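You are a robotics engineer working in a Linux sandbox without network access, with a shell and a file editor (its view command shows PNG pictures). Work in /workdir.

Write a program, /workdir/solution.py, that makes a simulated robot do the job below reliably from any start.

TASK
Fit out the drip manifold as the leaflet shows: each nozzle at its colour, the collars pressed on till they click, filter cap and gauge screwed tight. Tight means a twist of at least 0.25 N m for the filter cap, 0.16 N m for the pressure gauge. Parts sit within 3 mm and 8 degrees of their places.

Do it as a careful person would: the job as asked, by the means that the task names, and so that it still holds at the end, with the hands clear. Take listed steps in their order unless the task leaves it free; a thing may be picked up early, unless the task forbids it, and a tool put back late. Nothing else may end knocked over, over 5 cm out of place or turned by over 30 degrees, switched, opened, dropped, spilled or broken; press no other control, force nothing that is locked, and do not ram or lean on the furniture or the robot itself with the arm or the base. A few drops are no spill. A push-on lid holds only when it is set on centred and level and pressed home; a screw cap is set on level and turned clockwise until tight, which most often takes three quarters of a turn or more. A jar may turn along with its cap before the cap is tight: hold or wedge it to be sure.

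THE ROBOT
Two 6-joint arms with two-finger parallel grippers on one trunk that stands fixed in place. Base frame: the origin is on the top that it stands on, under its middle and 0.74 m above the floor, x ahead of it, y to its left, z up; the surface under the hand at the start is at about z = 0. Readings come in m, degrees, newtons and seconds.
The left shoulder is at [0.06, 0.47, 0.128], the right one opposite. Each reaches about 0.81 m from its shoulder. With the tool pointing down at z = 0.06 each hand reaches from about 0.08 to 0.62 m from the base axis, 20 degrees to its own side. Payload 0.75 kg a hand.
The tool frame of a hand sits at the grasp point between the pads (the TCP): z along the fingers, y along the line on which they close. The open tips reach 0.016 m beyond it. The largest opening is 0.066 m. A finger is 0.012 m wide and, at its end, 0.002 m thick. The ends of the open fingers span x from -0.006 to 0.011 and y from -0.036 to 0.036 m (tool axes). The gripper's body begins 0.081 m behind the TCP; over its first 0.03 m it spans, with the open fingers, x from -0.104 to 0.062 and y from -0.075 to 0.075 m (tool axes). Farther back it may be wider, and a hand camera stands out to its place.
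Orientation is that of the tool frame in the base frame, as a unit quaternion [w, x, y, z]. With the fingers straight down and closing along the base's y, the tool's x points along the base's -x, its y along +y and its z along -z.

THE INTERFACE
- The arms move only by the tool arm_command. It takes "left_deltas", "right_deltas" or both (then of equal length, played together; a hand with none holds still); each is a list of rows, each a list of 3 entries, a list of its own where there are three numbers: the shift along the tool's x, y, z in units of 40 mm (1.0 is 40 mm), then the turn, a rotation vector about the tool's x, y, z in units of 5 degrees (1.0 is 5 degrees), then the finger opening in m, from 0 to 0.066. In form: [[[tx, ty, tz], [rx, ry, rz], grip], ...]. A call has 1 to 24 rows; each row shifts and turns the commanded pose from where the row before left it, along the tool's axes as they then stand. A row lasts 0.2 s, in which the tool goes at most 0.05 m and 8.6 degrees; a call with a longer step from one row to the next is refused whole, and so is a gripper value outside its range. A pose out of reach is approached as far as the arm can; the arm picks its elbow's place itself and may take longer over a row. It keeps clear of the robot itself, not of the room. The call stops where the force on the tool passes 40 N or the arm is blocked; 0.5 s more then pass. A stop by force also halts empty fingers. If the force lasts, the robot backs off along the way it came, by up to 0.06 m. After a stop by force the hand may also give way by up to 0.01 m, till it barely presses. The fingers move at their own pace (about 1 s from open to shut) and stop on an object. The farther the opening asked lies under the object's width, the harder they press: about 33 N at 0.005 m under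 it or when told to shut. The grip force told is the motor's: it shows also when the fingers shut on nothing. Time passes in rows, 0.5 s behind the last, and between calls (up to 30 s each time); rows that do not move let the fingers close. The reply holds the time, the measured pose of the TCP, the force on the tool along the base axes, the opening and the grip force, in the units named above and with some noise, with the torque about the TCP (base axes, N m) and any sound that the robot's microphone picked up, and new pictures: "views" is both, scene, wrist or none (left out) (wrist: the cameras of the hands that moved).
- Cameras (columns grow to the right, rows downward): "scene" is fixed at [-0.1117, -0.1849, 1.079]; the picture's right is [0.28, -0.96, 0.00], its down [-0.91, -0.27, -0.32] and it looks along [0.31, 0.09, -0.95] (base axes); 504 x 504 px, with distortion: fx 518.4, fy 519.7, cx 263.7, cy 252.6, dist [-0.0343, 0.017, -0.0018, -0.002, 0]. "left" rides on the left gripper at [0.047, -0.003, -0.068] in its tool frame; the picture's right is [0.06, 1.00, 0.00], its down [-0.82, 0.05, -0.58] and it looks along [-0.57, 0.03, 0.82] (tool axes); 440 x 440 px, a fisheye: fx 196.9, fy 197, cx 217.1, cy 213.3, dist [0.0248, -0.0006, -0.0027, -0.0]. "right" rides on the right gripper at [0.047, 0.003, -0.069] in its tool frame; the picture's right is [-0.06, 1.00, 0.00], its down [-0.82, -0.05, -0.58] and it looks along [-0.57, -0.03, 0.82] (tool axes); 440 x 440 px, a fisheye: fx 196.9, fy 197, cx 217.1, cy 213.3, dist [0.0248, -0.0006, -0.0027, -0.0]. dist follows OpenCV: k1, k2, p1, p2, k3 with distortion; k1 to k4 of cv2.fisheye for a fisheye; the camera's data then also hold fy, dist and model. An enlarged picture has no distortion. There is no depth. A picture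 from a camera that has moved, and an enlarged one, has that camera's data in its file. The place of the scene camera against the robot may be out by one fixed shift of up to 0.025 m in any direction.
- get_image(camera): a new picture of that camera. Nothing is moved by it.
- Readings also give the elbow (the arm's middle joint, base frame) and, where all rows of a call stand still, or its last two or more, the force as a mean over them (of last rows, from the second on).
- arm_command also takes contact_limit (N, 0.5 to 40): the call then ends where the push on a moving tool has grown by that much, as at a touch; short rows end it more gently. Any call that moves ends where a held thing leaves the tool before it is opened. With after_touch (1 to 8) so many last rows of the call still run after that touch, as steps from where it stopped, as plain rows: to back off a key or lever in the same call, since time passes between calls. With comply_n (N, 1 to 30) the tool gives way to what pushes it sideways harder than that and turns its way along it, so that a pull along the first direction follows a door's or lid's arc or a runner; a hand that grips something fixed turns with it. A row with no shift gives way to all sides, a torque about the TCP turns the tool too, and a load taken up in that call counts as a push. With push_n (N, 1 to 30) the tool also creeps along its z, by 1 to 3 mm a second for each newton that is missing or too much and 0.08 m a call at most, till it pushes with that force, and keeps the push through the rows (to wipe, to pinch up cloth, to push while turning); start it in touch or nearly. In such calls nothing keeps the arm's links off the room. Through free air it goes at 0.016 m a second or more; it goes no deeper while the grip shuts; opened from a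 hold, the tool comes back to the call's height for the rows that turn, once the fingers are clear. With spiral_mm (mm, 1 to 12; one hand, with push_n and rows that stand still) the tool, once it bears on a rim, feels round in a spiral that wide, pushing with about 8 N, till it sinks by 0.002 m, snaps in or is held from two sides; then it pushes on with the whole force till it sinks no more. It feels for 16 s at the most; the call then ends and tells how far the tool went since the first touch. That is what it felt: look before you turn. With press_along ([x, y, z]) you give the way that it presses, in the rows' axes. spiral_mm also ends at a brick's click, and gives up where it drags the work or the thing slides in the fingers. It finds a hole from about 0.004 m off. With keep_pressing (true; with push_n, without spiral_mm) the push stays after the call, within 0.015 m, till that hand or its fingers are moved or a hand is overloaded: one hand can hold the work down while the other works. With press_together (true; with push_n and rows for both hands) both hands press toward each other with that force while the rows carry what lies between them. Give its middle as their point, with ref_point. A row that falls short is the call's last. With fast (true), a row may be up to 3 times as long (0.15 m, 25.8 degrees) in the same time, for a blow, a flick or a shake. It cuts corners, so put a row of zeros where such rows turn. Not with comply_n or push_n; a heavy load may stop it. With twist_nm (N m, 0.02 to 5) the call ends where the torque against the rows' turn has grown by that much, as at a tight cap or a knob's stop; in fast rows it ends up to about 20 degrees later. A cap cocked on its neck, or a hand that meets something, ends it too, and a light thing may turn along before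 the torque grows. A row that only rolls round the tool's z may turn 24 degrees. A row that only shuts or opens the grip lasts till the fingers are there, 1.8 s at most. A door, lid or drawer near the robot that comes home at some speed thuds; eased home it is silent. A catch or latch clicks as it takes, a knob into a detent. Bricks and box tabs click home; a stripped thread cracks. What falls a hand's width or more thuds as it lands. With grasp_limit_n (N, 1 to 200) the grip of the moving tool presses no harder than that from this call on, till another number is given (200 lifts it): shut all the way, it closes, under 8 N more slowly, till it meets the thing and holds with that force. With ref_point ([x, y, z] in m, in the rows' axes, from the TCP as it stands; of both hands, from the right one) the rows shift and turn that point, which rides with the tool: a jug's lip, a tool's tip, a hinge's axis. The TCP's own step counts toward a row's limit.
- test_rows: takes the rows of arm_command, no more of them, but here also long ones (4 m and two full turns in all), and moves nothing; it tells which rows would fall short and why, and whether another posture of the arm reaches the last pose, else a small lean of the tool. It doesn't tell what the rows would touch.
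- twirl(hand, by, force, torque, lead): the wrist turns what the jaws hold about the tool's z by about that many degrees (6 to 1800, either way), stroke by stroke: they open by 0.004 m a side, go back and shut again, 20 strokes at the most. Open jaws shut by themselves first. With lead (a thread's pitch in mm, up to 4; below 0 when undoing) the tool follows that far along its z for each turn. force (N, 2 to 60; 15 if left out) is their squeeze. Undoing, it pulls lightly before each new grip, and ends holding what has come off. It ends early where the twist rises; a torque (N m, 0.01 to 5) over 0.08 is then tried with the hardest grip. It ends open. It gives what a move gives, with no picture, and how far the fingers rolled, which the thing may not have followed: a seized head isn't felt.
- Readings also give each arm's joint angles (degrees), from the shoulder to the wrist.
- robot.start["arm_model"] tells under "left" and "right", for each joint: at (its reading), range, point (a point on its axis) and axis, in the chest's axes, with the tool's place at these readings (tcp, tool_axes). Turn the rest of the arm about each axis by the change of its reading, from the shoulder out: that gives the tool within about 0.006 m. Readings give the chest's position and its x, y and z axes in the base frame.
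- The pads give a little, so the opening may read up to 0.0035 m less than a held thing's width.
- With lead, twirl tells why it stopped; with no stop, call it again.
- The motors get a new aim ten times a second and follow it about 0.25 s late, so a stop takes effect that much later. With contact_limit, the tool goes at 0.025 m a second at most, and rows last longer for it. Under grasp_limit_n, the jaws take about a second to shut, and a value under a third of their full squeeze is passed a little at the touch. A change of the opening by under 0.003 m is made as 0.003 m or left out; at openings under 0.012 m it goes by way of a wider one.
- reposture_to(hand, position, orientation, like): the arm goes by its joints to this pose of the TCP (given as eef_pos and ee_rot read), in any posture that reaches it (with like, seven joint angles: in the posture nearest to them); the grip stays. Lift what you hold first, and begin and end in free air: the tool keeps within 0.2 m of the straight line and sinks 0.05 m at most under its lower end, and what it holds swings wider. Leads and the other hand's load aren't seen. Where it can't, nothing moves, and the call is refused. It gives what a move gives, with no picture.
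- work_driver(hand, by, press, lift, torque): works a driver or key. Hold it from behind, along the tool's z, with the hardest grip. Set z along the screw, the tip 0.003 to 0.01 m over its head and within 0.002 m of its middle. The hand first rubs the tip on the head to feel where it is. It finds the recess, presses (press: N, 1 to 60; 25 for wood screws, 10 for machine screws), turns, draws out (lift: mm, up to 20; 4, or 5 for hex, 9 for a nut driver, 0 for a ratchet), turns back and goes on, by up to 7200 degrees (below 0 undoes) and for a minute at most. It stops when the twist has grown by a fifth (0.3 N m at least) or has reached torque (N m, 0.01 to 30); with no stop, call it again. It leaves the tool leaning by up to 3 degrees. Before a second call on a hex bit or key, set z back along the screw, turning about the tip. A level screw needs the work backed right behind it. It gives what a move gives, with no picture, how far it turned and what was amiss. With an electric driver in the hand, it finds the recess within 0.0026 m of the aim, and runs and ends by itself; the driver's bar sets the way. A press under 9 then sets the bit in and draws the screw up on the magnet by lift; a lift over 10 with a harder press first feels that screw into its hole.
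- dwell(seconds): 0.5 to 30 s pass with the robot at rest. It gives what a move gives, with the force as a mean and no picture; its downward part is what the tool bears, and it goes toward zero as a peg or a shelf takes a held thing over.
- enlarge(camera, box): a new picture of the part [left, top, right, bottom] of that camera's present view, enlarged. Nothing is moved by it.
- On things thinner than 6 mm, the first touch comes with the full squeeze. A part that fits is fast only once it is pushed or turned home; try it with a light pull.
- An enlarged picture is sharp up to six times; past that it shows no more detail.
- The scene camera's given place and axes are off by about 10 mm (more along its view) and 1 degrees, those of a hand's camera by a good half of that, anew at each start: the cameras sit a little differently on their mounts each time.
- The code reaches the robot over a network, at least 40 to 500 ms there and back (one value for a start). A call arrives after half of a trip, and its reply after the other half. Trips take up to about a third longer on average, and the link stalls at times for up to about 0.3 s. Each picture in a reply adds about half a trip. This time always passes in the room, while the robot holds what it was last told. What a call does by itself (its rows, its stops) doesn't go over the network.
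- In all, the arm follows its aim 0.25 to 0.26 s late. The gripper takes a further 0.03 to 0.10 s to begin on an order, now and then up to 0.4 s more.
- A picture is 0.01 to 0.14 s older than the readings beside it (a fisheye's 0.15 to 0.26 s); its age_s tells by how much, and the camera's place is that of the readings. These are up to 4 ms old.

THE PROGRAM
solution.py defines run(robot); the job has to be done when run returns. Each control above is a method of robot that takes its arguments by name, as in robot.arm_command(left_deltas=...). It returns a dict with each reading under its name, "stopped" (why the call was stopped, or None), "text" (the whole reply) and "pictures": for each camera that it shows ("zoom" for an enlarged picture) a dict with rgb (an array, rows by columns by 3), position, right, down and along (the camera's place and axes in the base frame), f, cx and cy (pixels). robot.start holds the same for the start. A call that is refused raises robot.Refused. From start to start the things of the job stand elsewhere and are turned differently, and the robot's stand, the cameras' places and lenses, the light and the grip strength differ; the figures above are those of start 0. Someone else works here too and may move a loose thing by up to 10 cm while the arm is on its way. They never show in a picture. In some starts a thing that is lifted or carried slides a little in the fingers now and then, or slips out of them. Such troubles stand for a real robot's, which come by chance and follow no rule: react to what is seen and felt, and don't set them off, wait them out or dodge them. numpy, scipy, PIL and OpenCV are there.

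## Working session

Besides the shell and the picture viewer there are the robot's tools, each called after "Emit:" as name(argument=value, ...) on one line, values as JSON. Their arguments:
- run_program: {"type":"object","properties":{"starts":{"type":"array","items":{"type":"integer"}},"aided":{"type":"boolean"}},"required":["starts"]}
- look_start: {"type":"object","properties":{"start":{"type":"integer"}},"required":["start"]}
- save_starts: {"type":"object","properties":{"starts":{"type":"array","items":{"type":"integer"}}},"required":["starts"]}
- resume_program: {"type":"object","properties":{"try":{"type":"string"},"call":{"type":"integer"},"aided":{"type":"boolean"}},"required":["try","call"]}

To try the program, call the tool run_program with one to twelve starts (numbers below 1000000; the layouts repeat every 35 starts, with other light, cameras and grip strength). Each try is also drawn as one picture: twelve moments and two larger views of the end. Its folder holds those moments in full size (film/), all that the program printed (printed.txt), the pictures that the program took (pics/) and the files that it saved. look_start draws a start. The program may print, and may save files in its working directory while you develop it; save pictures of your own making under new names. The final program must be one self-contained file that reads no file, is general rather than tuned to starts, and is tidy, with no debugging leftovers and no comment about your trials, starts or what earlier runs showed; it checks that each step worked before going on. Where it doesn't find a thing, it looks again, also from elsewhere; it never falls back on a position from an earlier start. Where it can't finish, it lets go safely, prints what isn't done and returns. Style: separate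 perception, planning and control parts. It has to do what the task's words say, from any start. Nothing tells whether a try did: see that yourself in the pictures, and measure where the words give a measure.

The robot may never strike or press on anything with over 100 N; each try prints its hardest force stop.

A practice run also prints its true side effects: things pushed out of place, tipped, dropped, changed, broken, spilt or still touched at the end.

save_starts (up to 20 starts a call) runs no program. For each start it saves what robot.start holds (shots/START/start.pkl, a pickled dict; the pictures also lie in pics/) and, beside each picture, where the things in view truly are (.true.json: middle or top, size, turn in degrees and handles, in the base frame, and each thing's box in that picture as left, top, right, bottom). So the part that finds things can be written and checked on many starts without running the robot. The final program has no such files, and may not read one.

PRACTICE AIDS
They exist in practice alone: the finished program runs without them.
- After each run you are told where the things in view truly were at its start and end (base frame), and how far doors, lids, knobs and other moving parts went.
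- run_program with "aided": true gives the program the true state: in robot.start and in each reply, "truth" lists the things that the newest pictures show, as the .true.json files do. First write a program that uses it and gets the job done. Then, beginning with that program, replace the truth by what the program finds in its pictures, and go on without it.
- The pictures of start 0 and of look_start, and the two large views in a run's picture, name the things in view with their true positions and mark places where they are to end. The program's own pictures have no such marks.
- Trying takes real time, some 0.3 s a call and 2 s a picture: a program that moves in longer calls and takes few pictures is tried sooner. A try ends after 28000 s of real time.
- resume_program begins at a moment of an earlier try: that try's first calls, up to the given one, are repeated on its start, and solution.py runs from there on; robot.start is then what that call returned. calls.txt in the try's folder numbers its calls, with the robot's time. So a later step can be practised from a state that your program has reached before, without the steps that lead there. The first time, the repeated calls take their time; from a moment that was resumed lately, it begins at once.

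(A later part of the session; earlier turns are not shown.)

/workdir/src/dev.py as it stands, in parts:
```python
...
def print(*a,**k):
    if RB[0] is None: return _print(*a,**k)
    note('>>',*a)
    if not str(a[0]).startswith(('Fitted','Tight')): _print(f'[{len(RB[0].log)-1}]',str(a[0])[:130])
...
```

```bash
cd /workdir && cmp solution.py /tmp/final_040.py && ls runs/040_start20 runs/040_start20/film | head -30; python -c "
from PIL import Image
print(Image.open('runs/040_start20/film.png').size)"
```

```text
runs/040_start20:
calls.txt
film
film.png
pics
printed.txt
solution.py

runs/040_start20/film:
00_0s.png
01_40s.png
02_88s.png
03_147s.png
04_213s.png
05_331s.png
06_459s.png
07_707s.png
08_833s.png
09_974s.png
10_1201s.png
11_1382s.png
(1280, 1000)
```

View /workdir/runs/040_start23/film.png

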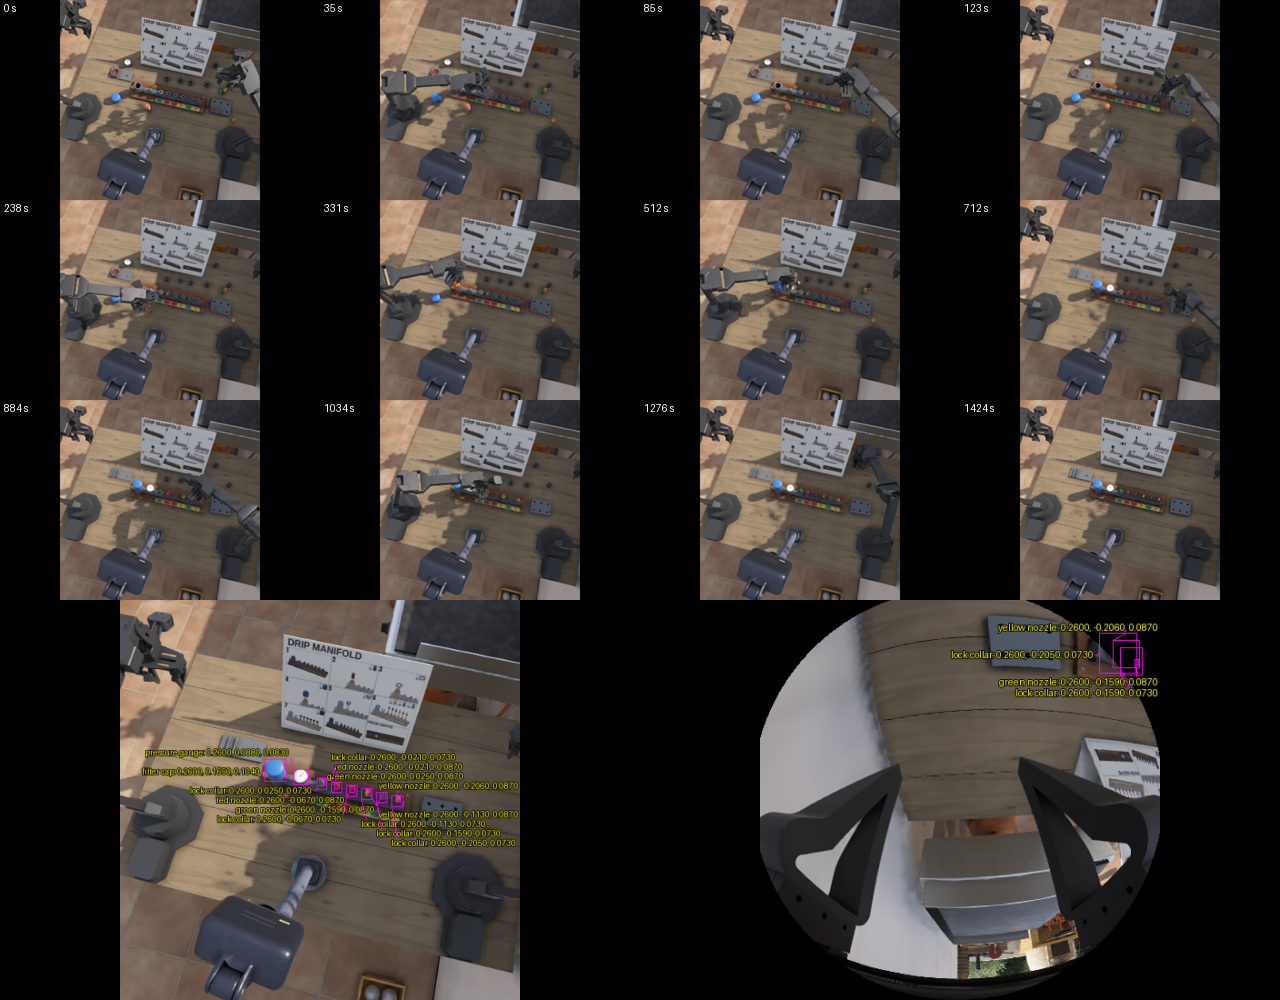

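Emit:
run_program(starts=[24,25,26,27,28,29])

```text
start 24: the program ran to its end; ended at 967 s after 329 calls; force stops 0; side effects: none; picture: runs/041_start24/film.png
truly, at the start (base frame, m): green nozzle middle [0.161, -0.245, 0.026], turned 177.0 degrees; red nozzle middle [0.203, -0.275, 0.026], turned -165.0 degrees; red nozzle middle [0.345, -0.313, 0.029], turned -90.0 degrees; yellow nozzle middle [0.157, -0.353, 0.026], turned 170.0 degrees; green nozzle middle [0.395, -0.381, 0.026], turned -5.0 degrees; yellow nozzle middle [0.381, -0.454, 0.026], turned 168.0 degrees; filter screen middle [0.388, 0.035, 0.031], turned -69.0 degrees; sealing ring middle [0.35, 0.399, 0.019], turned -109.0 degrees; lock collar middle [0.41, -0.087, 0.008], turned -129.0 degrees; lock collar middle [0.41, -0.163, 0.008], turned -65.0 degrees; lock collar middle [0.463, -0.218, 0.008], turned 179.0 degrees; lock collar middle [0.486, -0.27, 0.008], turned 156.0 degrees; lock collar middle [0.482, -0.328, 0.008], turned -87.0 degrees; lock collar middle [0.44, -0.424, 0.008], turned -77.0 degrees; filter cap middle [0.198, 0.317, 0.024], turned -53.0 degrees; pressure gauge middle [0.286, 0.278, 0.018], turned 19.0 degrees
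truly, at the end (base frame, m): green nozzle middle [0.161, -0.245, 0.026], turned 177.0 degrees; red nozzle middle [0.203, -0.275, 0.026], turned -165.0 degrees; red nozzle middle [0.345, -0.313, 0.029], turned -90.0 degrees; yellow nozzle middle [0.157, -0.353, 0.026], turned 170.0 degrees; green nozzle middle [0.395, -0.381, 0.026], turned -5.0 degrees; yellow nozzle middle [0.381, -0.454, 0.026], turned 168.0 degrees; filter screen middle [0.388, 0.035, 0.031], turned -69.0 degrees; sealing ring middle [0.35, 0.399, 0.019], turned -109.0 degrees; lock collar middle [0.41, -0.087, 0.008], turned -129.0 degrees; lock collar middle [0.41, -0.163, 0.008], turned -65.0 degrees; lock collar middle [0.463, -0.218, 0.008], turned 179.0 degrees; lock collar middle [0.486, -0.27, 0.008], turned 156.0 degrees; lock collar middle [0.482, -0.328, 0.008], turned -87.0 degrees; lock collar middle [0.44, -0.424, 0.008], turned -77.0 degrees; filter cap middle [0.198, 0.317, 0.024], turned -53.0 degrees; pressure gauge middle [0.286, 0.278, 0.018], turned 19.0 degrees
Trying again: no part was found for the filter screen
Trying again: no way was found to take a filter screen to its seat
Trying again: no way was found to take a filter screen to its seat
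Trying again: no way was found to take a filter screen to its seat
Trying again: no way was found to take a filter screen to its seat
Trying again: no way was found to take a filter screen to its seat
Trying again: no way was found to take a filter screen to its seat
Trying again: no way was found to take a filter screen to its seat
Trying again: no way was found to take a filter screen to its seat
Trying again: no way was found to take a filter screen to its seat
Trying again: no way was found to take a filter screen to its seat
Trying again: no way was found to take a filter screen to its seat
Not done: filter screen, sealing ring, filter cap, pressure gauge, green nozzle at outlet 1, red nozzle at outlet 2, red nozzle at outlet 3, yellow nozzle at outlet 4, green nozzle at outlet 5, yellow nozzle at outlet 6, lock collar at outlet 1, lock collar at outlet 2, lock collar at outlet 3, lock collar at outlet 4, lock collar at outlet 5, lock collar at outlet 6

start 25: the program ran to its end; ended at 1329 s after 624 calls; force stops 0; side effects: none; picture: runs/041_start25/film.png
truly, at the start (base frame, m): green nozzle middle [0.235, -0.373, 0.029], turned -76.0 degrees; red nozzle middle [0.318, -0.315, 0.008], turned 178.0 degrees; red nozzle middle [0.274, -0.32, 0.029], turned -76.0 degrees; yellow nozzle middle [0.245, -0.413, 0.029], turned -76.0 degrees; green nozzle middle [0.284, -0.361, 0.029], turned -76.0 degrees; yellow nozzle middle [0.392, -0.412, 0.026], turned 96.0 degrees; filter screen middle [0.109, 0.196, 0.031], turned -39.0 degrees; sealing ring middle [0.396, 0.373, 0.019], turned -93.0 degrees; lock collar middle [0.428, 0.064, 0.008], turned 138.0 degrees; lock collar middle [0.428, -0.165, 0.008], turned 140.0 degrees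; lock collar middle [0.405, -0.227, 0.008], turned -113.0 degrees; lock collar middle [0.38, -0.364, 0.008], turned -102.0 degrees; lock collar middle [0.503, -0.344, 0.008], turned -142.0 degrees; lock collar middle [0.504, -0.437, 0.008], turned 166.0 degrees; filter cap middle [0.291, 0.28, 0.024], turned -78.0 degrees; pressure gauge middle [0.477, 0.305, 0.017], turned -170.0 degrees
truly, at the end (base frame, m): green nozzle middle [0.31, -0.159, 0.087], turned -46.0 degrees; red nozzle middle [0.31, -0.067, 0.087], turned -34.0 degrees; red nozzle middle [0.31, -0.021, 0.087], turned -58.0 degrees; yellow nozzle middle [0.31, -0.113, 0.087], turned -36.0 degrees; green nozzle middle [0.31, 0.025, 0.087], turned 168.0 degrees; yellow nozzle middle [0.31, -0.205, 0.087], turned 139.0 degrees; filter screen middle [0.31, 0.165, 0.085], turned -13.0 degrees; sealing ring middle [0.311, 0.165, 0.078], turned -123.0 degrees; lock collar middle [0.31, 0.025, 0.073], turned 132.0 degrees; lock collar middle [0.31, -0.021, 0.073], turned 162.0 degrees; lock collar middle [0.31, -0.067, 0.073], turned -84.0 degrees; lock collar middle [0.31, -0.159, 0.073], turned -71.0 degrees; lock collar middle [0.31, -0.113, 0.073], turned -102.0 degrees; lock collar middle [0.31, -0.205, 0.073], turned -156.0 degrees; filter cap middle [0.31, 0.165, 0.104], turned -89.0 degrees; pressure gauge middle [0.31, 0.088, 0.083], turned 161.0 degrees
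Fitted: filter screen
Fitted: sealing ring
Tight: filter cap, with 0.69 N m at the wrist
Fitted: filter cap
Tight: pressure gauge, with 0.34 N m at the wrist
Fitted: pressure gauge
Fitted: red nozzle at outlet 2
Fitted: green nozzle at outlet 1
Fitted: green nozzle at outlet 5
Fitted: yellow nozzle at outlet 4
Fitted: yellow nozzle at outlet 6
Fitted: red nozzle at outlet 3
Fitted: lock collar at outlet 1
Fitted: lock collar at outlet 2
Fitted: lock collar at outlet 3
Fitted: lock collar at outlet 4
Fitted: lock collar at outlet 5
Fitted: lock collar at outlet 6
The manifold is fitted out.

start 26: the program ran to its end; ended at 1257 s after 467 calls; force stops 0; side effects: none; picture: runs/041_start26/film.png
truly, at the start (base frame, m): green nozzle middle [0.295, -0.355, 0.029], turned -90.0 degrees; red nozzle middle [0.182, -0.286, 0.026], turned 37.0 degrees; red nozzle middle [0.345, -0.313, 0.029], turned -90.0 degrees; yellow nozzle middle [0.172, -0.395, 0.026], turned -123.0 degrees; green nozzle middle [0.408, -0.351, 0.026], turned -57.0 degrees; yellow nozzle middle [0.425, -0.454, 0.026], turned 31.0 degrees; filter screen middle [0.161, 0.329, 0.031], turned 21.0 degrees; sealing ring middle [0.4, 0.368, 0.019], turned -79.0 degrees; lock collar middle [0.411, -0.043, 0.008], turned -102.0 degrees; lock collar middle [0.412, -0.096, 0.008], turned 166.0 degrees; lock collar middle [0.43, -0.2, 0.008], turned -68.0 degrees; lock collar middle [0.535, -0.265, 0.008], turned -61.0 degrees; lock collar middle [0.465, -0.31, 0.008], turned 137.0 degrees; lock collar middle [0.521, -0.519, 0.008], turned 172.0 degrees; filter cap middle [0.249, 0.33, 0.024], turned 143.0 degrees; pressure gauge middle [0.514, 0.287, 0.017], turned -121.0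 degrees
truly, at the end (base frame, m): green nozzle middle [0.295, -0.355, 0.029], turned -90.0 degrees; red nozzle middle [0.182, -0.286, 0.026], turned 37.0 degrees; red nozzle middle [0.345, -0.313, 0.029], turned -90.0 degrees; yellow nozzle middle [0.172, -0.395, 0.026], turned -123.0 degrees; green nozzle middle [0.408, -0.351, 0.026], turned -57.0 degrees; yellow nozzle middle [0.425, -0.454, 0.026], turned 31.0 degrees; filter screen middle [0.161, 0.329, 0.031], turned 21.0 degrees; sealing ring middle [0.4, 0.368, 0.019], turned -79.0 degrees; lock collar middle [0.411, -0.043, 0.008], turned -102.0 degrees; lock collar middle [0.412, -0.096, 0.008], turned 166.0 degrees; lock collar middle [0.43, -0.2, 0.008], turned -68.0 degrees; lock collar middle [0.535, -0.265, 0.008], turned -61.0 degrees; lock collar middle [0.465, -0.31, 0.008], turned 137.0 degrees; lock collar middle [0.521, -0.519, 0.008], turned 172.0 degrees; filter cap middle [0.249, 0.33, 0.024], turned 143.0 degrees; pressure gauge middle [0.514, 0.287, 0.017], turned -121.0 degrees
Trying again: a filter screen is no longer where it was
Trying again: no part was found for the filter screen
Trying again: no way was found to take a filter screen to its seat
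Trying again: no way was found to take a filter screen to its seat
Trying again: no way was found to take a filter screen to its seat
Trying again: no way was found to take a filter screen to its seat
Trying again: no way was found to take a filter screen to its seat
Trying again: no way was found to take a filter screen to its seat
Trying again: no way was found to take a filter screen to its seat
Trying again: no way was found to take a filter screen to its seat
Trying again: no way was found to take a filter screen to its seat
Trying again: no way was found to take a filter screen to its seat
Not done: filter screen, sealing ring, filter cap, pressure gauge, green nozzle at outlet 1, red nozzle at outlet 2, red nozzle at outlet 3, yellow nozzle at outlet 4, green nozzle at outlet 5, yellow nozzle at outlet 6, lock collar at outlet 1, lock collar at outlet 2, lock collar at outlet 3, lock collar at outlet 4, lock collar at outlet 5, lock collar at outlet 6

start 27: the program ran to its end; ended at 1182 s after 593 calls; force stops 0; side effects: none; picture: runs/041_start27/film.png
truly, at the start (base frame, m): green nozzle middle [0.245, -0.405, 0.029], turned -90.0 degrees; red nozzle middle [0.147, -0.231, 0.026], turned -90.0 degrees; red nozzle middle [0.295, -0.363, 0.029], turned -90.0 degrees; yellow nozzle middle [0.27, -0.498, 0.026], turned 124.0 degrees; green nozzle middle [0.295, -0.405, 0.029], turned -90.0 degrees; yellow nozzle middle [0.331, -0.521, 0.026], turned -87.0 degrees; filter screen middle [0.189, 0.031, 0.031], turned 130.0 degrees; sealing ring middle [0.365, 0.336, 0.019], turned -71.0 degrees; lock collar middle [0.362, -0.091, 0.008], turned -142.0 degrees; lock collar middle [0.385, -0.216, 0.008], turned -83.0 degrees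; lock collar middle [0.362, -0.281, 0.008], turned -99.0 degrees; lock collar middle [0.35, -0.363, 0.008], turned -149.0 degrees; lock collar middle [0.359, -0.416, 0.008], turned -174.0 degrees; lock collar middle [0.255, -0.559, 0.008], turned -49.0 degrees; filter cap middle [0.124, 0.319, 0.024], turned 19.0 degrees; pressure gauge middle [0.467, 0.172, 0.017], turned 10.0 degrees
truly, at the end (base frame, m): green nozzle middle [0.26, -0.025, 0.087], turned -30.0 degrees; red nozzle middle [0.26, -0.071, 0.087], turned -100.0 degrees; red nozzle middle [0.26, -0.116, 0.087], turned -56.0 degrees; yellow nozzle middle [0.26, -0.163, 0.087], turned -169.0 degrees; green nozzle middle [0.26, -0.209, 0.087], turned -55.0 degrees; yellow nozzle middle [0.26, -0.255, 0.087], turned -34.0 degrees; filter screen middle [0.26, 0.115, 0.085], turned 139.0 degrees; sealing ring middle [0.261, 0.116, 0.078], turned -119.0 degrees; lock collar middle [0.26, -0.025, 0.073], turned -116.0 degrees; lock collar middle [0.26, -0.071, 0.073], turned -53.0 degrees; lock collar middle [0.26, -0.117, 0.073], turned -67.0 degrees; lock collar middle [0.26, -0.163, 0.073], turned -116.0 degrees; lock collar middle [0.26, -0.209, 0.073], turned -128.0 degrees; lock collar middle [0.26, -0.255, 0.073], turned 18.0 degrees; filter cap middle [0.26, 0.115, 0.104], turned -34.0 degrees; pressure gauge middle [0.26, 0.038, 0.083], turned -8.0 degrees
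Fitted: filter screen
Fitted: sealing ring
Tight: filter cap, with 0.71 N m at the wrist
Fitted: filter cap
Tight: pressure gauge, with 0.34 N m at the wrist
Fitted: pressure gauge
Fitted: red nozzle at outlet 2
Fitted: red nozzle at outlet 3
Fitted: green nozzle at outlet 1
Fitted: green nozzle at outlet 5
Fitted: yellow nozzle at outlet 4
Fitted: yellow nozzle at outlet 6
Fitted: lock collar at outlet 1
Fitted: lock collar at outlet 2
Fitted: lock collar at outlet 3
Fitted: lock collar at outlet 4
Fitted: lock collar at outlet 5
Fitted: lock collar at outlet 6
The manifold is fitted out.

start 28: the program ran to its end; ended at 1301 s after 501 calls; force stops 0; side effects: none; picture: runs/041_start28/film.png
truly, at the start (base frame, m): green nozzle middle [0.206, -0.366, 0.029], turned -92.0 degrees; red nozzle middle [0.208, -0.324, 0.029], turned -92.0 degrees; red nozzle middle [0.258, -0.326, 0.029], turned -92.0 degrees; yellow nozzle middle [0.392, -0.389, 0.026], turned 40.0 degrees; green nozzle middle [0.317, -0.314, 0.026], turned 147.0 degrees; yellow nozzle middle [0.483, -0.306, 0.026], turned 107.0 degrees; filter screen middle [0.239, -0.039, 0.031], turned -55.0 degrees; sealing ring middle [0.451, 0.354, 0.019], turned -100.0 degrees; lock collar middle [0.442, 0.001, 0.008], turned -85.0 degrees; lock collar middle [0.422, -0.076, 0.008], turned -86.0 degrees; lock collar middle [0.448, -0.184, 0.008], turned 157.0 degrees; lock collar middle [0.402, -0.253, 0.008], turned -123.0 degrees; lock collar middle [0.562, -0.308, 0.008], turned -122.0 degrees; lock collar middle [0.527, -0.397, 0.008], turned -121.0 degrees; filter cap middle [0.201, 0.278, 0.024], turned 66.0 degrees; pressure gauge middle [0.415, 0.149, 0.017],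 turned -118.0 degrees
truly, at the end (base frame, m): green nozzle middle [0.31, -0.159, 0.087], turned -60.0 degrees; red nozzle middle [0.31, -0.021, 0.087], turned -146.0 degrees; red nozzle middle [0.31, -0.067, 0.087], turned -59.0 degrees; yellow nozzle middle [0.31, -0.205, 0.087], turned 73.0 degrees; green nozzle middle [0.31, 0.025, 0.087], turned 32.0 degrees; yellow nozzle middle [0.31, -0.113, 0.087], turned 144.0 degrees; sealing ring middle [0.311, 0.166, 0.078], turned -153.0 degrees; lock collar middle [0.31, 0.025, 0.073], turned -73.0 degrees; lock collar middle [0.422, -0.076, 0.008], turned -86.0 degrees; lock collar middle [0.31, -0.021, 0.073], turned 178.0 degrees; lock collar middle [0.31, -0.067, 0.073], turned -93.0 degrees; lock collar middle [0.31, -0.113, 0.073], turned -111.0 degrees; lock collar middle [0.527, -0.397, 0.008], turned -121.0 degrees; filter cap middle [0.31, 0.165, 0.104], turned 66.0 degrees; pressure gauge middle [0.31, 0.088, 0.083], turned -109.0 degrees; parts board middle [0.445, 0.319, 0.009], turned -100.0 degrees
Fitted: filter screen
Fitted: sealing ring
Tight: filter cap, with 0.63 N m at the wrist
Fitted: filter cap
Trying again: a pressure gauge is no longer where it was
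Tight: pressure gauge, with 0.34 N m at the wrist
Fitted: pressure gauge
Fitted: yellow nozzle at outlet 4
Fitted: green nozzle at outlet 1
Fitted: red nozzle at outlet 2
Fitted: red nozzle at outlet 3
Fitted: green nozzle at outlet 5
Fitted: yellow nozzle at outlet 6
Fitted: lock collar at outlet 1
Fitted: lock collar at outlet 2
Fitted: lock collar at outlet 3
Fitted: lock collar at outlet 4
Trying again: no way was found to take a lock collar to its seat
Trying again: no way was found to take a lock collar to its seat
Trying again: no way was found to take a lock collar to its seat
Trying again: no way was found to take a lock collar to its seat
Trying again: no way was found to take a lock collar to its seat
Trying again: no way was found to take a lock collar to its seat
Trying again: no way was found to take a lock collar to its seat
Trying again: no way was found to take a lock collar to its seat
Trying again: no way was found to take a lock collar to its seat
Trying again: no way was found to take a lock collar to its seat
Trying again: no way was found to take a lock collar to its seat
Trying again: no way was found to take a lock collar to its seat
Not done: lock collar at outlet 5, lock collar at outlet 6

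start 29: the program ran to its end; ended at 1594 s after 572 calls; force stops 0; side effects: none; picture: runs/041_start29/film.png
truly, at the start (base frame, m): green nozzle middle [0.234, -0.44, 0.029], turned -70.0 degrees; red nozzle middle [0.223, -0.252, 0.026], turned 89.0 degrees; red nozzle middle [0.356, -0.317, 0.026], turned -34.0 degrees; yellow nozzle middle [0.248, -0.48, 0.029], turned -70.0 degrees; green nozzle middle [0.281, -0.423, 0.029], turned -70.0 degrees; yellow nozzle middle [0.391, -0.433, 0.026], turned -23.0 degrees; filter screen middle [0.455, -0.026, 0.031], turned 23.0 degrees; sealing ring middle [0.37, 0.346, 0.019], turned -101.0 degrees; lock collar middle [0.448, -0.146, 0.008], turned -178.0 degrees; lock collar middle [0.44, -0.235, 0.008], turned 54.0 degrees; lock collar middle [0.537, -0.287, 0.008], turned 166.0 degrees; lock collar middle [0.419, -0.337, 0.008], turned 14.0 degrees; lock collar middle [0.473, -0.445, 0.008], turned -28.0 degrees; lock collar middle [0.337, -0.546, 0.008], turned -63.0 degrees; filter cap middle [0.249, 0.362, 0.024], turned 57.0 degrees; pressure gauge middle [0.472, 0.225, 0.017], turned -119.0 degrees
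truly, at the end (base frame, m): green nozzle middle [0.31, -0.209, 0.087], turned -40.0 degrees; red nozzle middle [0.31, -0.071, 0.087], turned 86.0 degrees; red nozzle middle [0.31, -0.118, 0.087], turned -3.0 degrees; yellow nozzle middle [0.31, -0.255, 0.087], turned -29.0 degrees; green nozzle middle [0.31, -0.025, 0.087], turned -17.0 degrees; yellow nozzle middle [0.31, -0.163, 0.087], turned 12.0 degrees; filter screen middle [0.31, 0.114, 0.085], turned 25.0 degrees; sealing ring middle [0.311, 0.115, 0.078], turned -138.0 degrees; lock collar middle [0.31, -0.025, 0.073], turned -156.0 degrees; lock collar middle [0.31, -0.071, 0.073], turned 87.0 degrees; lock collar middle [0.31, -0.117, 0.073], turned 166.0 degrees; lock collar middle [0.31, -0.163, 0.073], turned 39.0 degrees; lock collar middle [0.31, -0.209, 0.073], turned 13.0 degrees; lock collar middle [0.337, -0.546, 0.008], turned -63.0 degrees; filter cap middle [0.31, 0.115, 0.104], turned -173.0 degrees; pressure gauge middle [0.31, 0.038, 0.083], turned 160.0 degrees
Fitted: filter screen
Trying again: a sealing ring lies otherwise than it seemed to
Fitted: sealing ring
Tight: filter cap, with 0.62 N m at the wrist
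Fitted: filter cap
Tight: pressure gauge, with 0.33 N m at the wrist
Fitted: pressure gauge
Fitted: red nozzle at outlet 2
Fitted: red nozzle at outlet 3
Fitted: green nozzle at outlet 1
Fitted: yellow nozzle at outlet 4
Fitted: green nozzle at outlet 5
Fitted: yellow nozzle at outlet 6
Fitted: lock collar at outlet 1
Fitted: lock collar at outlet 2
Fitted: lock collar at outlet 3
Fitted: lock collar at outlet 4
Fitted: lock collar at outlet 5
Trying again: the fingers did not get hold of the lock collar
Trying again: no way was found to take a lock collar to its seat
Trying again: no way was found to take a lock collar to its seat
Trying again: no way was found to take a lock collar to its seat
Trying again: no way was found to take a lock collar to its seat
Trying again: no way was found to take a lock collar to its seat
Trying again: no way was found to take a lock collar to its seat
Trying again: no way was found to take a lock collar to its seat
Trying again: no way was found to take a lock collar to its seat
Trying again: no way was found to take a lock collar to its seat
Trying again: no way was found to take a lock collar to its seat
Trying again: no way was found to take a lock collar to its seat
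Not done: lock collar at outlet 6
```

```bash
cd /workdir && cat tools/al.py && ls runs/041_start24/pics | head -80 | tr '\n' ' ' && cat runs/041_start24/pics/$(ls runs/041_start24/pics | grep json | sed -n 45p) && sed -n 1,330p src/b_vision.py
```

```text
import json,pickle,glob,sys,os,time
exec(open('/workdir/tools/core.py').read())
for _f in 'c_kin d_models e_calib e_parts f_plan f_grasp g_servo h_job i_steps dev'.split():
    if os.path.exists(f'/workdir/src/{_f}.py'): exec(compile(open(f'/workdir/src/{_f}.py').read(),f'/workdir/src/{_f}.py','exec'))
class Run:
    """views of a run, placed by its final calibration"""
    def __init__(s,run):
        s.dir=glob.glob(f'/workdir/runs/{run}')[0]; s.log=L=pickle.load(open(s.dir+'/log.pkl','rb')); s.extra=X=pickle.load(open(s.dir+'/extra.pkl','rb'))
        st=dict(L[0][2]); st['pictures']={c:load(f'{s.dir}/pics/000_{c}') for c in ('left','right') if os.path.exists(f'{s.dir}/pics/000_{c}.png')}
        for c in ('left','right'):
            if c not in st['pictures']: st['pictures'][c]=load(f'/workdir/shots/0/pics/000_{c}')
        s.cell=Cell(type('r',(),{'start':st,'Refused':Exception})); s.bench=s.cell.bench=Pose(*X['bench']); s.arms={a.side:a for a in s.cell.arms}
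        for h,(o,m,t,*sh) in X['arms'].items(): a=s.arms[h]; a.linkage.shoulder=(sh or [a.nominal.shoulder])[0]; a.offsets,a.mount,a.told_mount=o,Pose(*m),Pose(*t)
        fs=sorted((f for f in glob.glob(s.dir+'/pics/*.png') if '/000_' not in f),key=lambda f:int(os.path.basename(f).split('_')[0])); fs=fs[len(fs)-sum(len(d['pictures']) for n,k,d in L[1:]):]; s.pics=[]; last=L[0][2]; i=0; s.truth=L[0][2].get('truth')
        for j,(n,k,d) in enumerate(L[1:],1):
            if 'left_eef_pos' in d: last=d
            for c in d['pictures']:
                if i<len(fs): s.pics.append(dict(file=fs[i],hand=k.get('camera',c),read=last,call=j,truth=d.get('truth'),zoom=c=='zoom')); i+=1
    def view(s,i):
        p=s.pics[i]; v=View(load(p['file']))
        if p['hand']=='scene': return v
        a=s.arms[p['hand']]; a.link.readings=p['read']; v.told,v.joints,v.gap=v.pose,a.rough_joints(),a.gap; v.hand=p['hand']
        return a.place(v)
    def after(s,key,zoom=True): return [i for i,p in enumerate(s.pics) if p['call']>=s.extra[key] and p['zoom']==zoom and p['hand']!='scene']
def show(v,items,scale=1,text='',gain=1.3): return overlay(v,[(S,v.pose.inv@P) for S,P in items],scale,text,gain)
def state(run,call,at_call=None):
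    """cell and steps at a handle_one of a run, with the readings of at_call"""
    R=Run(run); X=R.extra['states'][call]; c=R.cell; Q=lambda p:p and Pose(*p)
    c.bench,c.leaflet,c.block=Q(X['bench']),Q(X['leaflet']),Q(X['block'])
    c.loose,c.fitted=([Thing(KINDS[k],Q(p),col) for k,p,col in X[n]] for n in('loose','fitted'))
    c.link.readings=[d for n,k,d in R.log[:(at_call or call)+1] if 'left_eef_pos' in d][-1]; c.active=R.arms.get(X['active'])
    steps=leaflet_steps(R.extra['colours'])
    for s in sum(steps,[]): s.thing=next((t for t in c.fitted if t.kind is s.kind and abs(c.bench.inv(t.pose.p)[1]-s.y*MM)<.01),None)
    return R,c,steps
000_left.json 000_left.png 000_right.json 000_right.png 000_scene.json 000_scene.png 005_left.json 005_left.png 006_zoom.json 006_zoom.png 009_left.json 009_left.png 010_zoom.json 010_zoom.png 012_left.json 012_left.png 013_zoom.json 013_zoom.png 016_left.json 016_left.png 017_zoom.json 017_zoom.png 020_left.json 020_left.png 021_zoom.json 021_zoom.png 023_left.json 023_left.png 024_zoom.json 024_zoom.png 027_left.json 027_left.png 028_zoom.json 028_zoom.png 030_left.json 030_left.png 031_zoom.json 031_zoom.png 034_left.json 034_left.png 035_zoom.json 035_zoom.png 036_zoom.json 036_zoom.png 040_right.json 040_right.png 041_zoom.json 041_zoom.png 044_right.json 044_right.png 045_zoom.json 045_zoom.png 047_right.json 047_right.png 048_zoom.json 048_zoom.png 051_right.json 051_right.png 052_zoom.json 052_zoom.png 055_right.json 055_right.png 056_zoom.json 056_zoom.png 058_right.json 058_right.png 059_zoom.json 059_zoom.png 062_right.json 062_right.png 063_zoom.json 063_zoom.png 065_right.json 065_right.png 066_zoom.json 066_zoom.png 069_right.json 069_right.png 070_zoom.json 070_zoom.png {"position": [0.1821, -0.1651, 0.3155], "right":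 [-0.3185, 0.9479, 0.0093], "down": [0.8983, 0.2986, 0.3224], "along": [0.3029, 0.1111, -0.9466], "f": 855.7, "cx": 612.8, "cy": 628.4, "age_s": 0.188}
# ----------------------------------------------------------------------------
# Perception: cameras, shapes and the fitting of shapes to pictures
# ----------------------------------------------------------------------------

class View:
    """One picture with its lens; pose is the camera's frame."""

    def __init__(self, picture):
        u, _, vt = np.linalg.svd(np.array([picture["right"], picture["down"], picture["along"]], float).T)
        self.pose = Pose(picture["position"], u @ vt)
        self.rgb = np.asarray(picture["rgb"])
        self.focal = np.array([picture["f"], picture.get("fy", picture["f"])], float)
        self.centre = np.array([picture["cx"], picture["cy"]], float)
        self.model = picture.get("model")
        self.k = np.array(picture.get("dist", [0] * 5), float)
        self.smooth = cv2.GaussianBlur(self.rgb.astype(np.float32), (0, 0), 0.7)
        self.hsv = cv2.cvtColor(self.smooth / 255, cv2.COLOR_RGB2HSV)
        self.hidden = np.zeros(self.rgb.shape[:2], bool)
        self.told = self.joints = self.tool = self.gap = None       # the state of the hand that carried the camera
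        self._grain = {}

    def forget(self):
        """Drops what was worked out with the present mask."""
        self._grain = {}

    def pixels(self, points):
        """Pixels of points that are given in the camera's frame."""
        x, y, z = np.moveaxis(np.asarray(points, float), -1, 0)
        k = self.k
        if self.model == "fisheye":
            r = np.hypot(x, y) + 1e-12
            t = np.arctan2(r, z)
            scale = t * self._bend(t * t) / r
            a, b = x * scale, y * scale
        else:
            z = np.maximum(z, 1e-3)
            a, b = x / z, y / z
            if self.model:
                r2 = np.minimum(a * a + b * b, 2.0)
                scale = 1 + r2 * (k[0] + r2 * (k[1] + r2 * k[4]))
                a, b = (a * scale + 2 * k[2] * a * b + k[3] * (r2 + 2 * a * a),
                        b * scale + k[2] * (r2 + 2 * b * b) + 2 * k[3] * a * b)
        return np.stack([a, b], -1) * self.focal + self.centre

    def _bend(self, t2):
        k = self.k
        return 1 + t2 * (k[0] + t2 * (k[1] + t2 * (k[2] + t2 * k[3])))

    def rays(self, pixels):
        """Unit directions, in the camera's frame, of pixels."""
        flat = (np.asarray(pixels, float) - self.centre) / self.focal
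        if self.model == "fisheye":
            r = np.linalg.norm(flat, axis=-1, keepdims=True) + 1e-12
            t = r
            for _ in range(6):
                t = r / self._bend(t * t)
            return np.concatenate([flat * np.sin(t) / r, np.cos(t)], -1)
        ray = np.concatenate([flat, np.ones_like(flat[..., :1])], -1)
        for _ in range(5 if self.model else 0):
            ray[..., :2] += flat - (self.pixels(ray) - self.centre) / self.focal
        return unit(ray)

    def project(self, points):
        return self.pixels(self.pose.inv(points))

    def at_height(self, pixels, height):
        """Where the rays of pixels meet a level plane; those that never do end far away."""
        rays = self.rays(pixels) @ self.pose.R.T
        return self.pose.p + rays * (height - self.pose.p[2]) / np.minimum(rays[..., 2:], -0.02)

    def scale_at(self, point):
        """Pixels a metre, across the line of sight, at a point."""
        ahead = self.pose.inv(point)
        across = turn_between(UP, ahead).T[:2] * 1e-4
        return np.sqrt(abs(np.linalg.det(self.pixels(ahead + across) - self.pixels(ahead)))) / 1e-4

    def placed(self, pose):
        """The same picture with its camera at another pose."""
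        other = copy.copy(self)
        other.pose = pose
        return other

    def unmasked(self):
        """The same picture with the fingers counted in."""
        other = copy.copy(self)
        other.hidden = np.zeros_like(self.hidden)
        other.forget()
        return other

    def shows(self, pixels, border=3):
        """Which pixels lie in the picture and are not behind the fingers."""
        height, width = self.hidden.shape
        u, v = pixels[..., 0], pixels[..., 1]
        inside = (u >= border) & (v >= border) & (u < width - border) & (v < height - border)
        if self.model == "fisheye":
            inside &= np.linalg.norm(pixels - self.centre, axis=-1) < 0.5 * width
        return inside & ~self.hidden[np.clip(v, 0, height - 1).astype(int), np.clip(u, 0, width - 1).astype(int)]

    def colours(self, pixels):
        flat = np.asarray(pixels, np.float32).reshape(-1, pixels.shape[-2], 2)
        found = cv2.remap(self.smooth, flat[..., 0], flat[..., 1], cv2.INTER_LINEAR, borderMode=cv2.BORDER_REPLICATE)
        return found.reshape(pixels.shape[:-1] + (3,))

    def grain(self, blur):
        """Cosine and sine of twice the edges' direction, fading out where there is no edge."""
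        if blur not in self._grain:
            level = cv2.GaussianBlur(self.smooth.mean(-1), (0, 0), 3) + 25
            gx = cv2.Sobel(self.smooth, cv2.CV_32F, 1, 0) / 8
            gy = cv2.Sobel(self.smooth, cv2.CV_32F, 0, 1) / 8
            xx, xy, yy = (gx * gx).sum(-1), (gx * gy).sum(-1), (gy * gy).sum(-1)
            norm = xx + yy + (0.045 * level) ** 2
            field = np.dstack([(xx - yy) / norm, 2 * xy / norm]) * ~self.hidden[..., None]
            self._grain[blur] = cv2.GaussianBlur(field.astype(np.float32), (0, 0), blur)
        return self._grain[blur]


class Lathe:
    """A solid of revolution. Its profile, (radius, height) in mm, runs upward on the outside."""

    def __init__(self, profile, rims=None, walls=None, pose=Pose(), around=48):
        self.profile = np.array(profile, float) * MM
        self.pose = pose
        count = len(self.profile)
        rises = np.diff(self.profile[:, 1]) > 0
        self.rims = [i for i in range(count) if self.profile[i, 0] > 0] if rims is None else rims
        self.walls = [i for i in range(count - 1) if rises[i]] if walls is None else walls
        self.shares = [(np.arange(n) + 0.5) / n for n in
                       (int(np.clip(np.ptp(self.profile[i:i + 2, 1]) / (1.5 * MM), 1, 16)) for i in self.walls)]
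        angles = (np.arange(around) + 0.5) * 2 * np.pi / around
        self.circle = np.c_[np.cos(angles), np.sin(angles), 0 * angles]

    def edges(self, eye):
        """Points and tangents of the rims and of the outline seen from eye, and which of them exist."""
        eye = self.pose.inv(eye)
        points = [self.circle * self.profile[i, 0] + UP * self.profile[i, 1] for i in self.rims]
        tangents = [np.cross(UP, self.circle)] * len(self.rims)
        exists = [np.ones(len(self.circle), bool)] * len(self.rims)
        for i, share in zip(self.walls, self.shares):
            (r0, z0), (r1, z1) = self.profile[i:i + 2]
            cosine = (r0 - (r1 - r0) / (z1 - z0) * (z0 - eye[2])) / (np.hypot(eye[0], eye[1]) + 1e-9)
            for side in (-1, 1):
                angle = np.arctan2(eye[1], eye[0]) + side * np.arccos(np.clip(cosine, -1, 1))
                out = np.array([np.cos(angle), np.sin(angle), 0])
                along = out * (r1 - r0) + UP * (z1 - z0)
                points.append(out * r0 + UP * z0 + share[:, None] * along)
                tangents.append(np.tile(unit(along), (len(share), 1)))
                exists.append(np.full(len(share), abs(cosine) < 1))
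        if not points:
            return np.zeros((0, 3)), np.zeros((0, 3)), np.zeros(0, bool)
        return self.pose(np.vstack(points)), np.vstack(tangents) @ self.pose.R.T, np.concatenate(exists)

    def hides(self, eye, points, slack=0.4 * MM):
        """Which points lie behind this solid."""
        start = self.pose.inv(points)
        way = self.pose.inv(eye) - start
        length = np.linalg.norm(way, axis=1, keepdims=True)
        way = way / length
        (r0, z0), (r1, z1) = self.profile[:-1].T, self.profile[1:].T
        r0, r1 = r0 - 0.02 * MM, r1 - 0.02 * MM
        flat = np.abs(z1 - z0) < 1e-9
        pz, wz = start[:, 2:], way[:, 2:] + 1e-12
        a = (way[:, :2] ** 2).sum(1, keepdims=True)
        b = (way[:, :2] * start[:, :2]).sum(1, keepdims=True)
        c = (start[:, :2] ** 2).sum(1, keepdims=True)
        t = (z0 - pz) / wz
        radius = np.sqrt(np.abs(a * t * t + 2 * b * t + c))
        hit = flat & (t > slack) & (t < length) & (radius >= np.minimum(r0, r1)) & (radius <= np.maximum(r0, r1))
        slope = (r1 - r0) / np.where(flat, 1, z1 - z0)
        base, rate = r0 + slope * (pz - z0), slope * wz
        qa, qb, qc = a - rate ** 2 + 1e-12, b - base * rate, c - base ** 2
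        square = qb * qb - qa * qc
        for side in (-1, 1):
            t = (-qb + side * np.sqrt(np.abs(square))) / qa
            z = pz + t * wz
            hit |= (~flat & (square > 0) & (t > slack) & (t < length)
                    & (z >= np.minimum(z0, z1)) & (z <= np.maximum(z0, z1)))
        return hit.any(1)


class Lines:
    """Straight edges, each a pair of points in mm."""

    def __init__(self, pairs, spacing=3.0):
        points, tangents = [], []
        for a, b in np.array(pairs, float):
            count = max(2, int(round(np.linalg.norm(b - a) / spacing)))
            points.append((a + (np.arange(count)[:, None] + 0.5) / count * (b - a)) * MM)
            tangents.append(np.tile(unit(b - a), (count, 1)))
        self.points, self.tangents = np.vstack(points), np.vstack(tangents)

    def edges(self, eye):
        return self.points, self.tangents, np.ones(len(self.points), bool)

    def hides(self, eye, points):
        return np.zeros(len(points), bool)


class Shape:
    """A rigid thing made of Lathe and Lines pieces."""

    def __init__(self, *pieces):
        self.pieces = pieces

    def edges(self, eye):
        return [np.concatenate(part) for part in zip(*(piece.edges(eye) for piece in self.pieces))]

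    def hides(self, eye, points):
        return np.any([piece.hides(eye, points) for piece in self.pieces], 0)


class Outline:
    """The edges of a shape that a view shows, or only its silhouette; pose is the shape's frame in the camera's."""

    def __init__(self, view, shape, pose, blockers=(), silhouette=False):
        eye = pose.inv.p
        points, tangents, keep = shape.edges(eye)
        ahead = pose(points)
        keep = keep & view.shows(view.pixels(ahead)) & (ahead[:, 2] > 0.01)
        keep[keep] = ~shape.hides(eye, points[keep])
        for other, place in blockers:
            keep[keep] = ~other.hides(place.inv.p, place.inv(ahead[keep]))
        if silhouette:
            sight = points[keep] - eye
            beside = 0.25 * MM * unit(np.cross(sight, tangents[keep]))
            keep[keep] = ~(shape.hides(eye, eye + 3 * (sight + beside)) & shape.hides(eye, eye + 3 * (sight - beside)))
        self.keep, self.points = keep, points[keep]
        self.pixels = view.pixels(ahead[keep])
        along = unit(view.pixels(pose(self.points + 1e-4 * tangents[keep])) - self.pixels)
        self.normals = along[:, ::-1] * [1, -1]


def edge_offsets(view, outline, reach):
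    """For each outline point: how far along its normal the picture's edge lies, and how clear that edge is."""
    steps = np.arange(-np.ceil(reach) - 2, np.ceil(reach) + 2.1, 0.5)
    line = outline.pixels[:, None] + steps[None, :, None] * outline.normals[:, None]
    side = outline.normals[:, None, ::-1] * [1.2, -1.2]
    left, middle, right = view.colours(line + side), view.colours(line), view.colours(line - side)
    colour = (left + middle + right) / 3
    level = colour.mean(-1)[:, 1:-1] + 25
    across = np.linalg.norm(colour[:, 2:] - colour[:, :-2], axis=-1)
    lengthwise = np.linalg.norm(left - right, axis=-1)[:, 1:-1] / 2.4
    before, here, after = across[:, :-2], across[:, 1:-1], across[:, 2:]
    strength = (np.maximum(across - 1.5 * lengthwise, 0) / level)[:, 1:-1]
    at = steps[2:-2]
    merit = (np.sqrt(np.minimum(strength, 0.25)) * np.exp(-0.5 * (at / (0.6 * reach)) ** 2)
             * ((here > before) & (here >= after)) * view.shows(line[:, 2:-2], 1))
    best = (np.arange(len(merit)), merit.argmax(1))
    fine = 0.25 * (after[best] - before[best]) / (2 * here[best] - before[best] - after[best] + 1e-6)
    clear = np.clip((strength[best] - 0.008) / 0.035, 0, 1) * (merit[best] > 0)
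    return at[best[1]] + np.clip(fine, -0.5, 0.5), clear


def best_shift(view, outline, reach, blur=1.5, sigma=None):
    """The shift of an outline, in pixels, that lays it best on the picture's edges, and its score."""
    reach = int(np.ceil(reach))
    field = cv2.copyMakeBorder(view.grain(blur), reach, reach, reach, reach, cv2.BORDER_CONSTANT)
    spots = np.round(outline.pixels).astype(int)
    low, high = spots.min(0), spots.max(0)
    stamp = np.zeros((high[1] - low[1] + 1, high[0] - low[0] + 1, 2), np.float32)
    nx, ny = outline.normals.T
    np.add.at(stamp, (spots[:, 1] - low[1], spots[:, 0] - low[0]), np.c_[nx * nx - ny * ny, 2 * nx * ny])
    window = field[low[1]:high[1] + 2 * reach + 1, low[0]:high[0] + 2 * reach + 1]
    score = cv2.matchTemplate(window, stamp, cv2.TM_CCORR) / len(spots)
    grid = np.arange(-reach, reach + 1.0)
    favour = np.exp(-0.5 * (grid[:, None] ** 2 + grid ** 2) / (sigma or 2 * reach) ** 2)
    row, column = np.unravel_index((score * favour).argmax(), score.shape)
    return np.array([grid[column], grid[row]]), float(score[row, column])


class Fit:
    """A fitted pose, its covariance (shift, turn), and the share of the outline that found an edge."""

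    def __init__(self, pose, covariance, support, count):
        self.pose, self.covariance, self.support, self.count = pose, covariance, support, count


def fit_shape(views, shape, start, information, reaches=(8, 5, 3, 2, 1.5), blockers=(), prior=None, inner=99):
    """Fits a shape's pose to the edges in some views, looking for them within each reach, in pixels, in turn.

    Blockers are (shape, pose) pairs that may hide it. Edges within its silhouette count from the reach inner down.
    """
    pose, prior, normal, support, count = start, prior or start, information, 0.0, 0
    for reach in reaches:
        found = []
        for view in views:
            back = view.pose.inv
            outline = Outline(view, shape, back @ pose, [(other, back @ place) for other, place in blockers],
                              reach > inner)
            if len(outline.points) > 5:
                offset, clear = edge_offsets(view, outline, reach)
                found.append((view, back, outline, outline.pixels + offset[:, None] * outline.normals, clear))
        if not found:
            return Fit(pose, np.linalg.inv(information), 0.0, 0)
        for _ in range(3):
            slopes, misses = [], []
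            for view, back, outline, target, _ in found:
                points = pose(outline.points)
                pixels = view.pixels(back(points))
                push = np.stack([((view.pixels(back(points + 1e-5 * e)) - pixels) * outline.normals).sum(1) / 1e-5
                                 for e in np.eye(3)], 1)
                slopes.append(np.c_[push, np.cross(points - pose.p, push)])
                misses.append(((target - pixels) * outline.normals).sum(1))
            slope, miss = np.vstack(slopes), np.concatenate(misses)
            clear = np.concatenate([item[-1] for item in found])
            scale = max(0.3 * reach, 0.45)
            weight = clear / (1 + (miss / scale) ** 2) ** 2 / (scale ** 2 * max(4.0, len(miss) / 40))
            normal = slope.T @ (weight[:, None] * slope) + information
            pose = pose.nudged(np.linalg.solve(normal, slope.T @ (weight * miss) + information @ pose.step_to(prior)))
        support, count = float(np.mean((np.abs(miss) < 0.9) * np.minimum(2 * clear, 1))), len(miss)
    return Fit(pose, np.linalg.inv(normal), support, count)


def spread(shift, tilt):
    """Information matrix of a pose from its standard deviations, one or three for each part."""
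    return np.diag(1 / np.r_[np.broadcast_to(shift, 3), np.broadcast_to(tilt, 3)] ** 2)
```

```bash
cd /workdir && cat tools/mont.py; cd tools; for s in 24 26; do ls ../runs/041_start$s/pics/*.png | sed 's/.*pics.//; s/.png//' | tail -n +42 | head -75 | tr '\n' ' '; echo; done; python mont.py ../v/a.png 8 200 $(ls ../runs/041_start24/pics/*.png | tail -n +42 | head -48)
```

```text
import sys
from PIL import Image, ImageDraw
def mont(files,out,cols=3,size=None,label=True):
    ims=[Image.open(f).convert('RGB') for f in files]
    if size: ims=[i.resize((size,int(size*i.height/i.width)),Image.LANCZOS) for i in ims]
    w=max(i.width for i in ims); h=max(i.height for i in ims)
    rows=(len(ims)+cols-1)//cols
    m=Image.new('RGB',(w*min(cols,len(ims)),h*rows))
    d=ImageDraw.Draw(m)
    for k,i in enumerate(ims):
        m.paste(i,((k%cols)*w,(k//cols)*h))
        if label: d.text(((k%cols)*w+3,(k//cols)*h+3),'/'.join(files[k].split('/')[-3:]).replace('/pics',''),fill=(255,255,0))
    m.save(out)
if __name__=='__main__':
    out=sys.argv[1]; cols=int(sys.argv[2]); size=int(sys.argv[3]) or None
    mont(sys.argv[4:],out,cols,size)
074_right 075_zoom 076_zoom 077_zoom 078_zoom 081_right 082_zoom 083_zoom 084_zoom 085_zoom 086_zoom 087_zoom 088_zoom 089_zoom 090_zoom 093_right 094_zoom 097_right 101_left 102_zoom 104_left 107_left 108_zoom 109_zoom 110_zoom 113_left 114_zoom 115_zoom 119_right 122_right 125_right 127_right 131_left 133_left 136_left 138_left 141_left 142_zoom 143_zoom 144_zoom 145_zoom 146_zoom 147_zoom 148_zoom 149_zoom 153_right 154_zoom 155_zoom 156_zoom 158_right 159_zoom 161_zoom 162_zoom 163_zoom 164_zoom 165_zoom 166_zoom 169_right 170_zoom 171_zoom 172_zoom 175_right 178_right 180_right 181_zoom 182_zoom 183_zoom 184_zoom 185_zoom 186_zoom 187_zoom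 191_right 194_left 195_zoom 196_zoom 
081_right 082_zoom 083_zoom 084_zoom 085_zoom 086_zoom 089_right 090_zoom 091_zoom 092_zoom 093_zoom 094_zoom 097_right 098_zoom 099_zoom 103_right 104_zoom 108_right 109_zoom 110_zoom 111_zoom 112_zoom 116_left 117_zoom 118_zoom 121_left 122_zoom 124_left 128_right 132_right 134_right 135_zoom 138_right 141_right 145_left 147_left 150_left 152_left 153_zoom 154_zoom 155_zoom 156_zoom 157_zoom 159_zoom 160_zoom 161_zoom 162_zoom 166_right 168_right 169_zoom 170_zoom 171_zoom 172_zoom 173_zoom 177_right 178_zoom 179_zoom 182_right 185_right 187_right 188_zoom 189_zoom 190_zoom 191_zoom 192_zoom 196_right 197_zoom 200_left 201_zoom 202_zoom 203_zoom 204_zoom 205_zoom 207_zoom 208_zoom 
```

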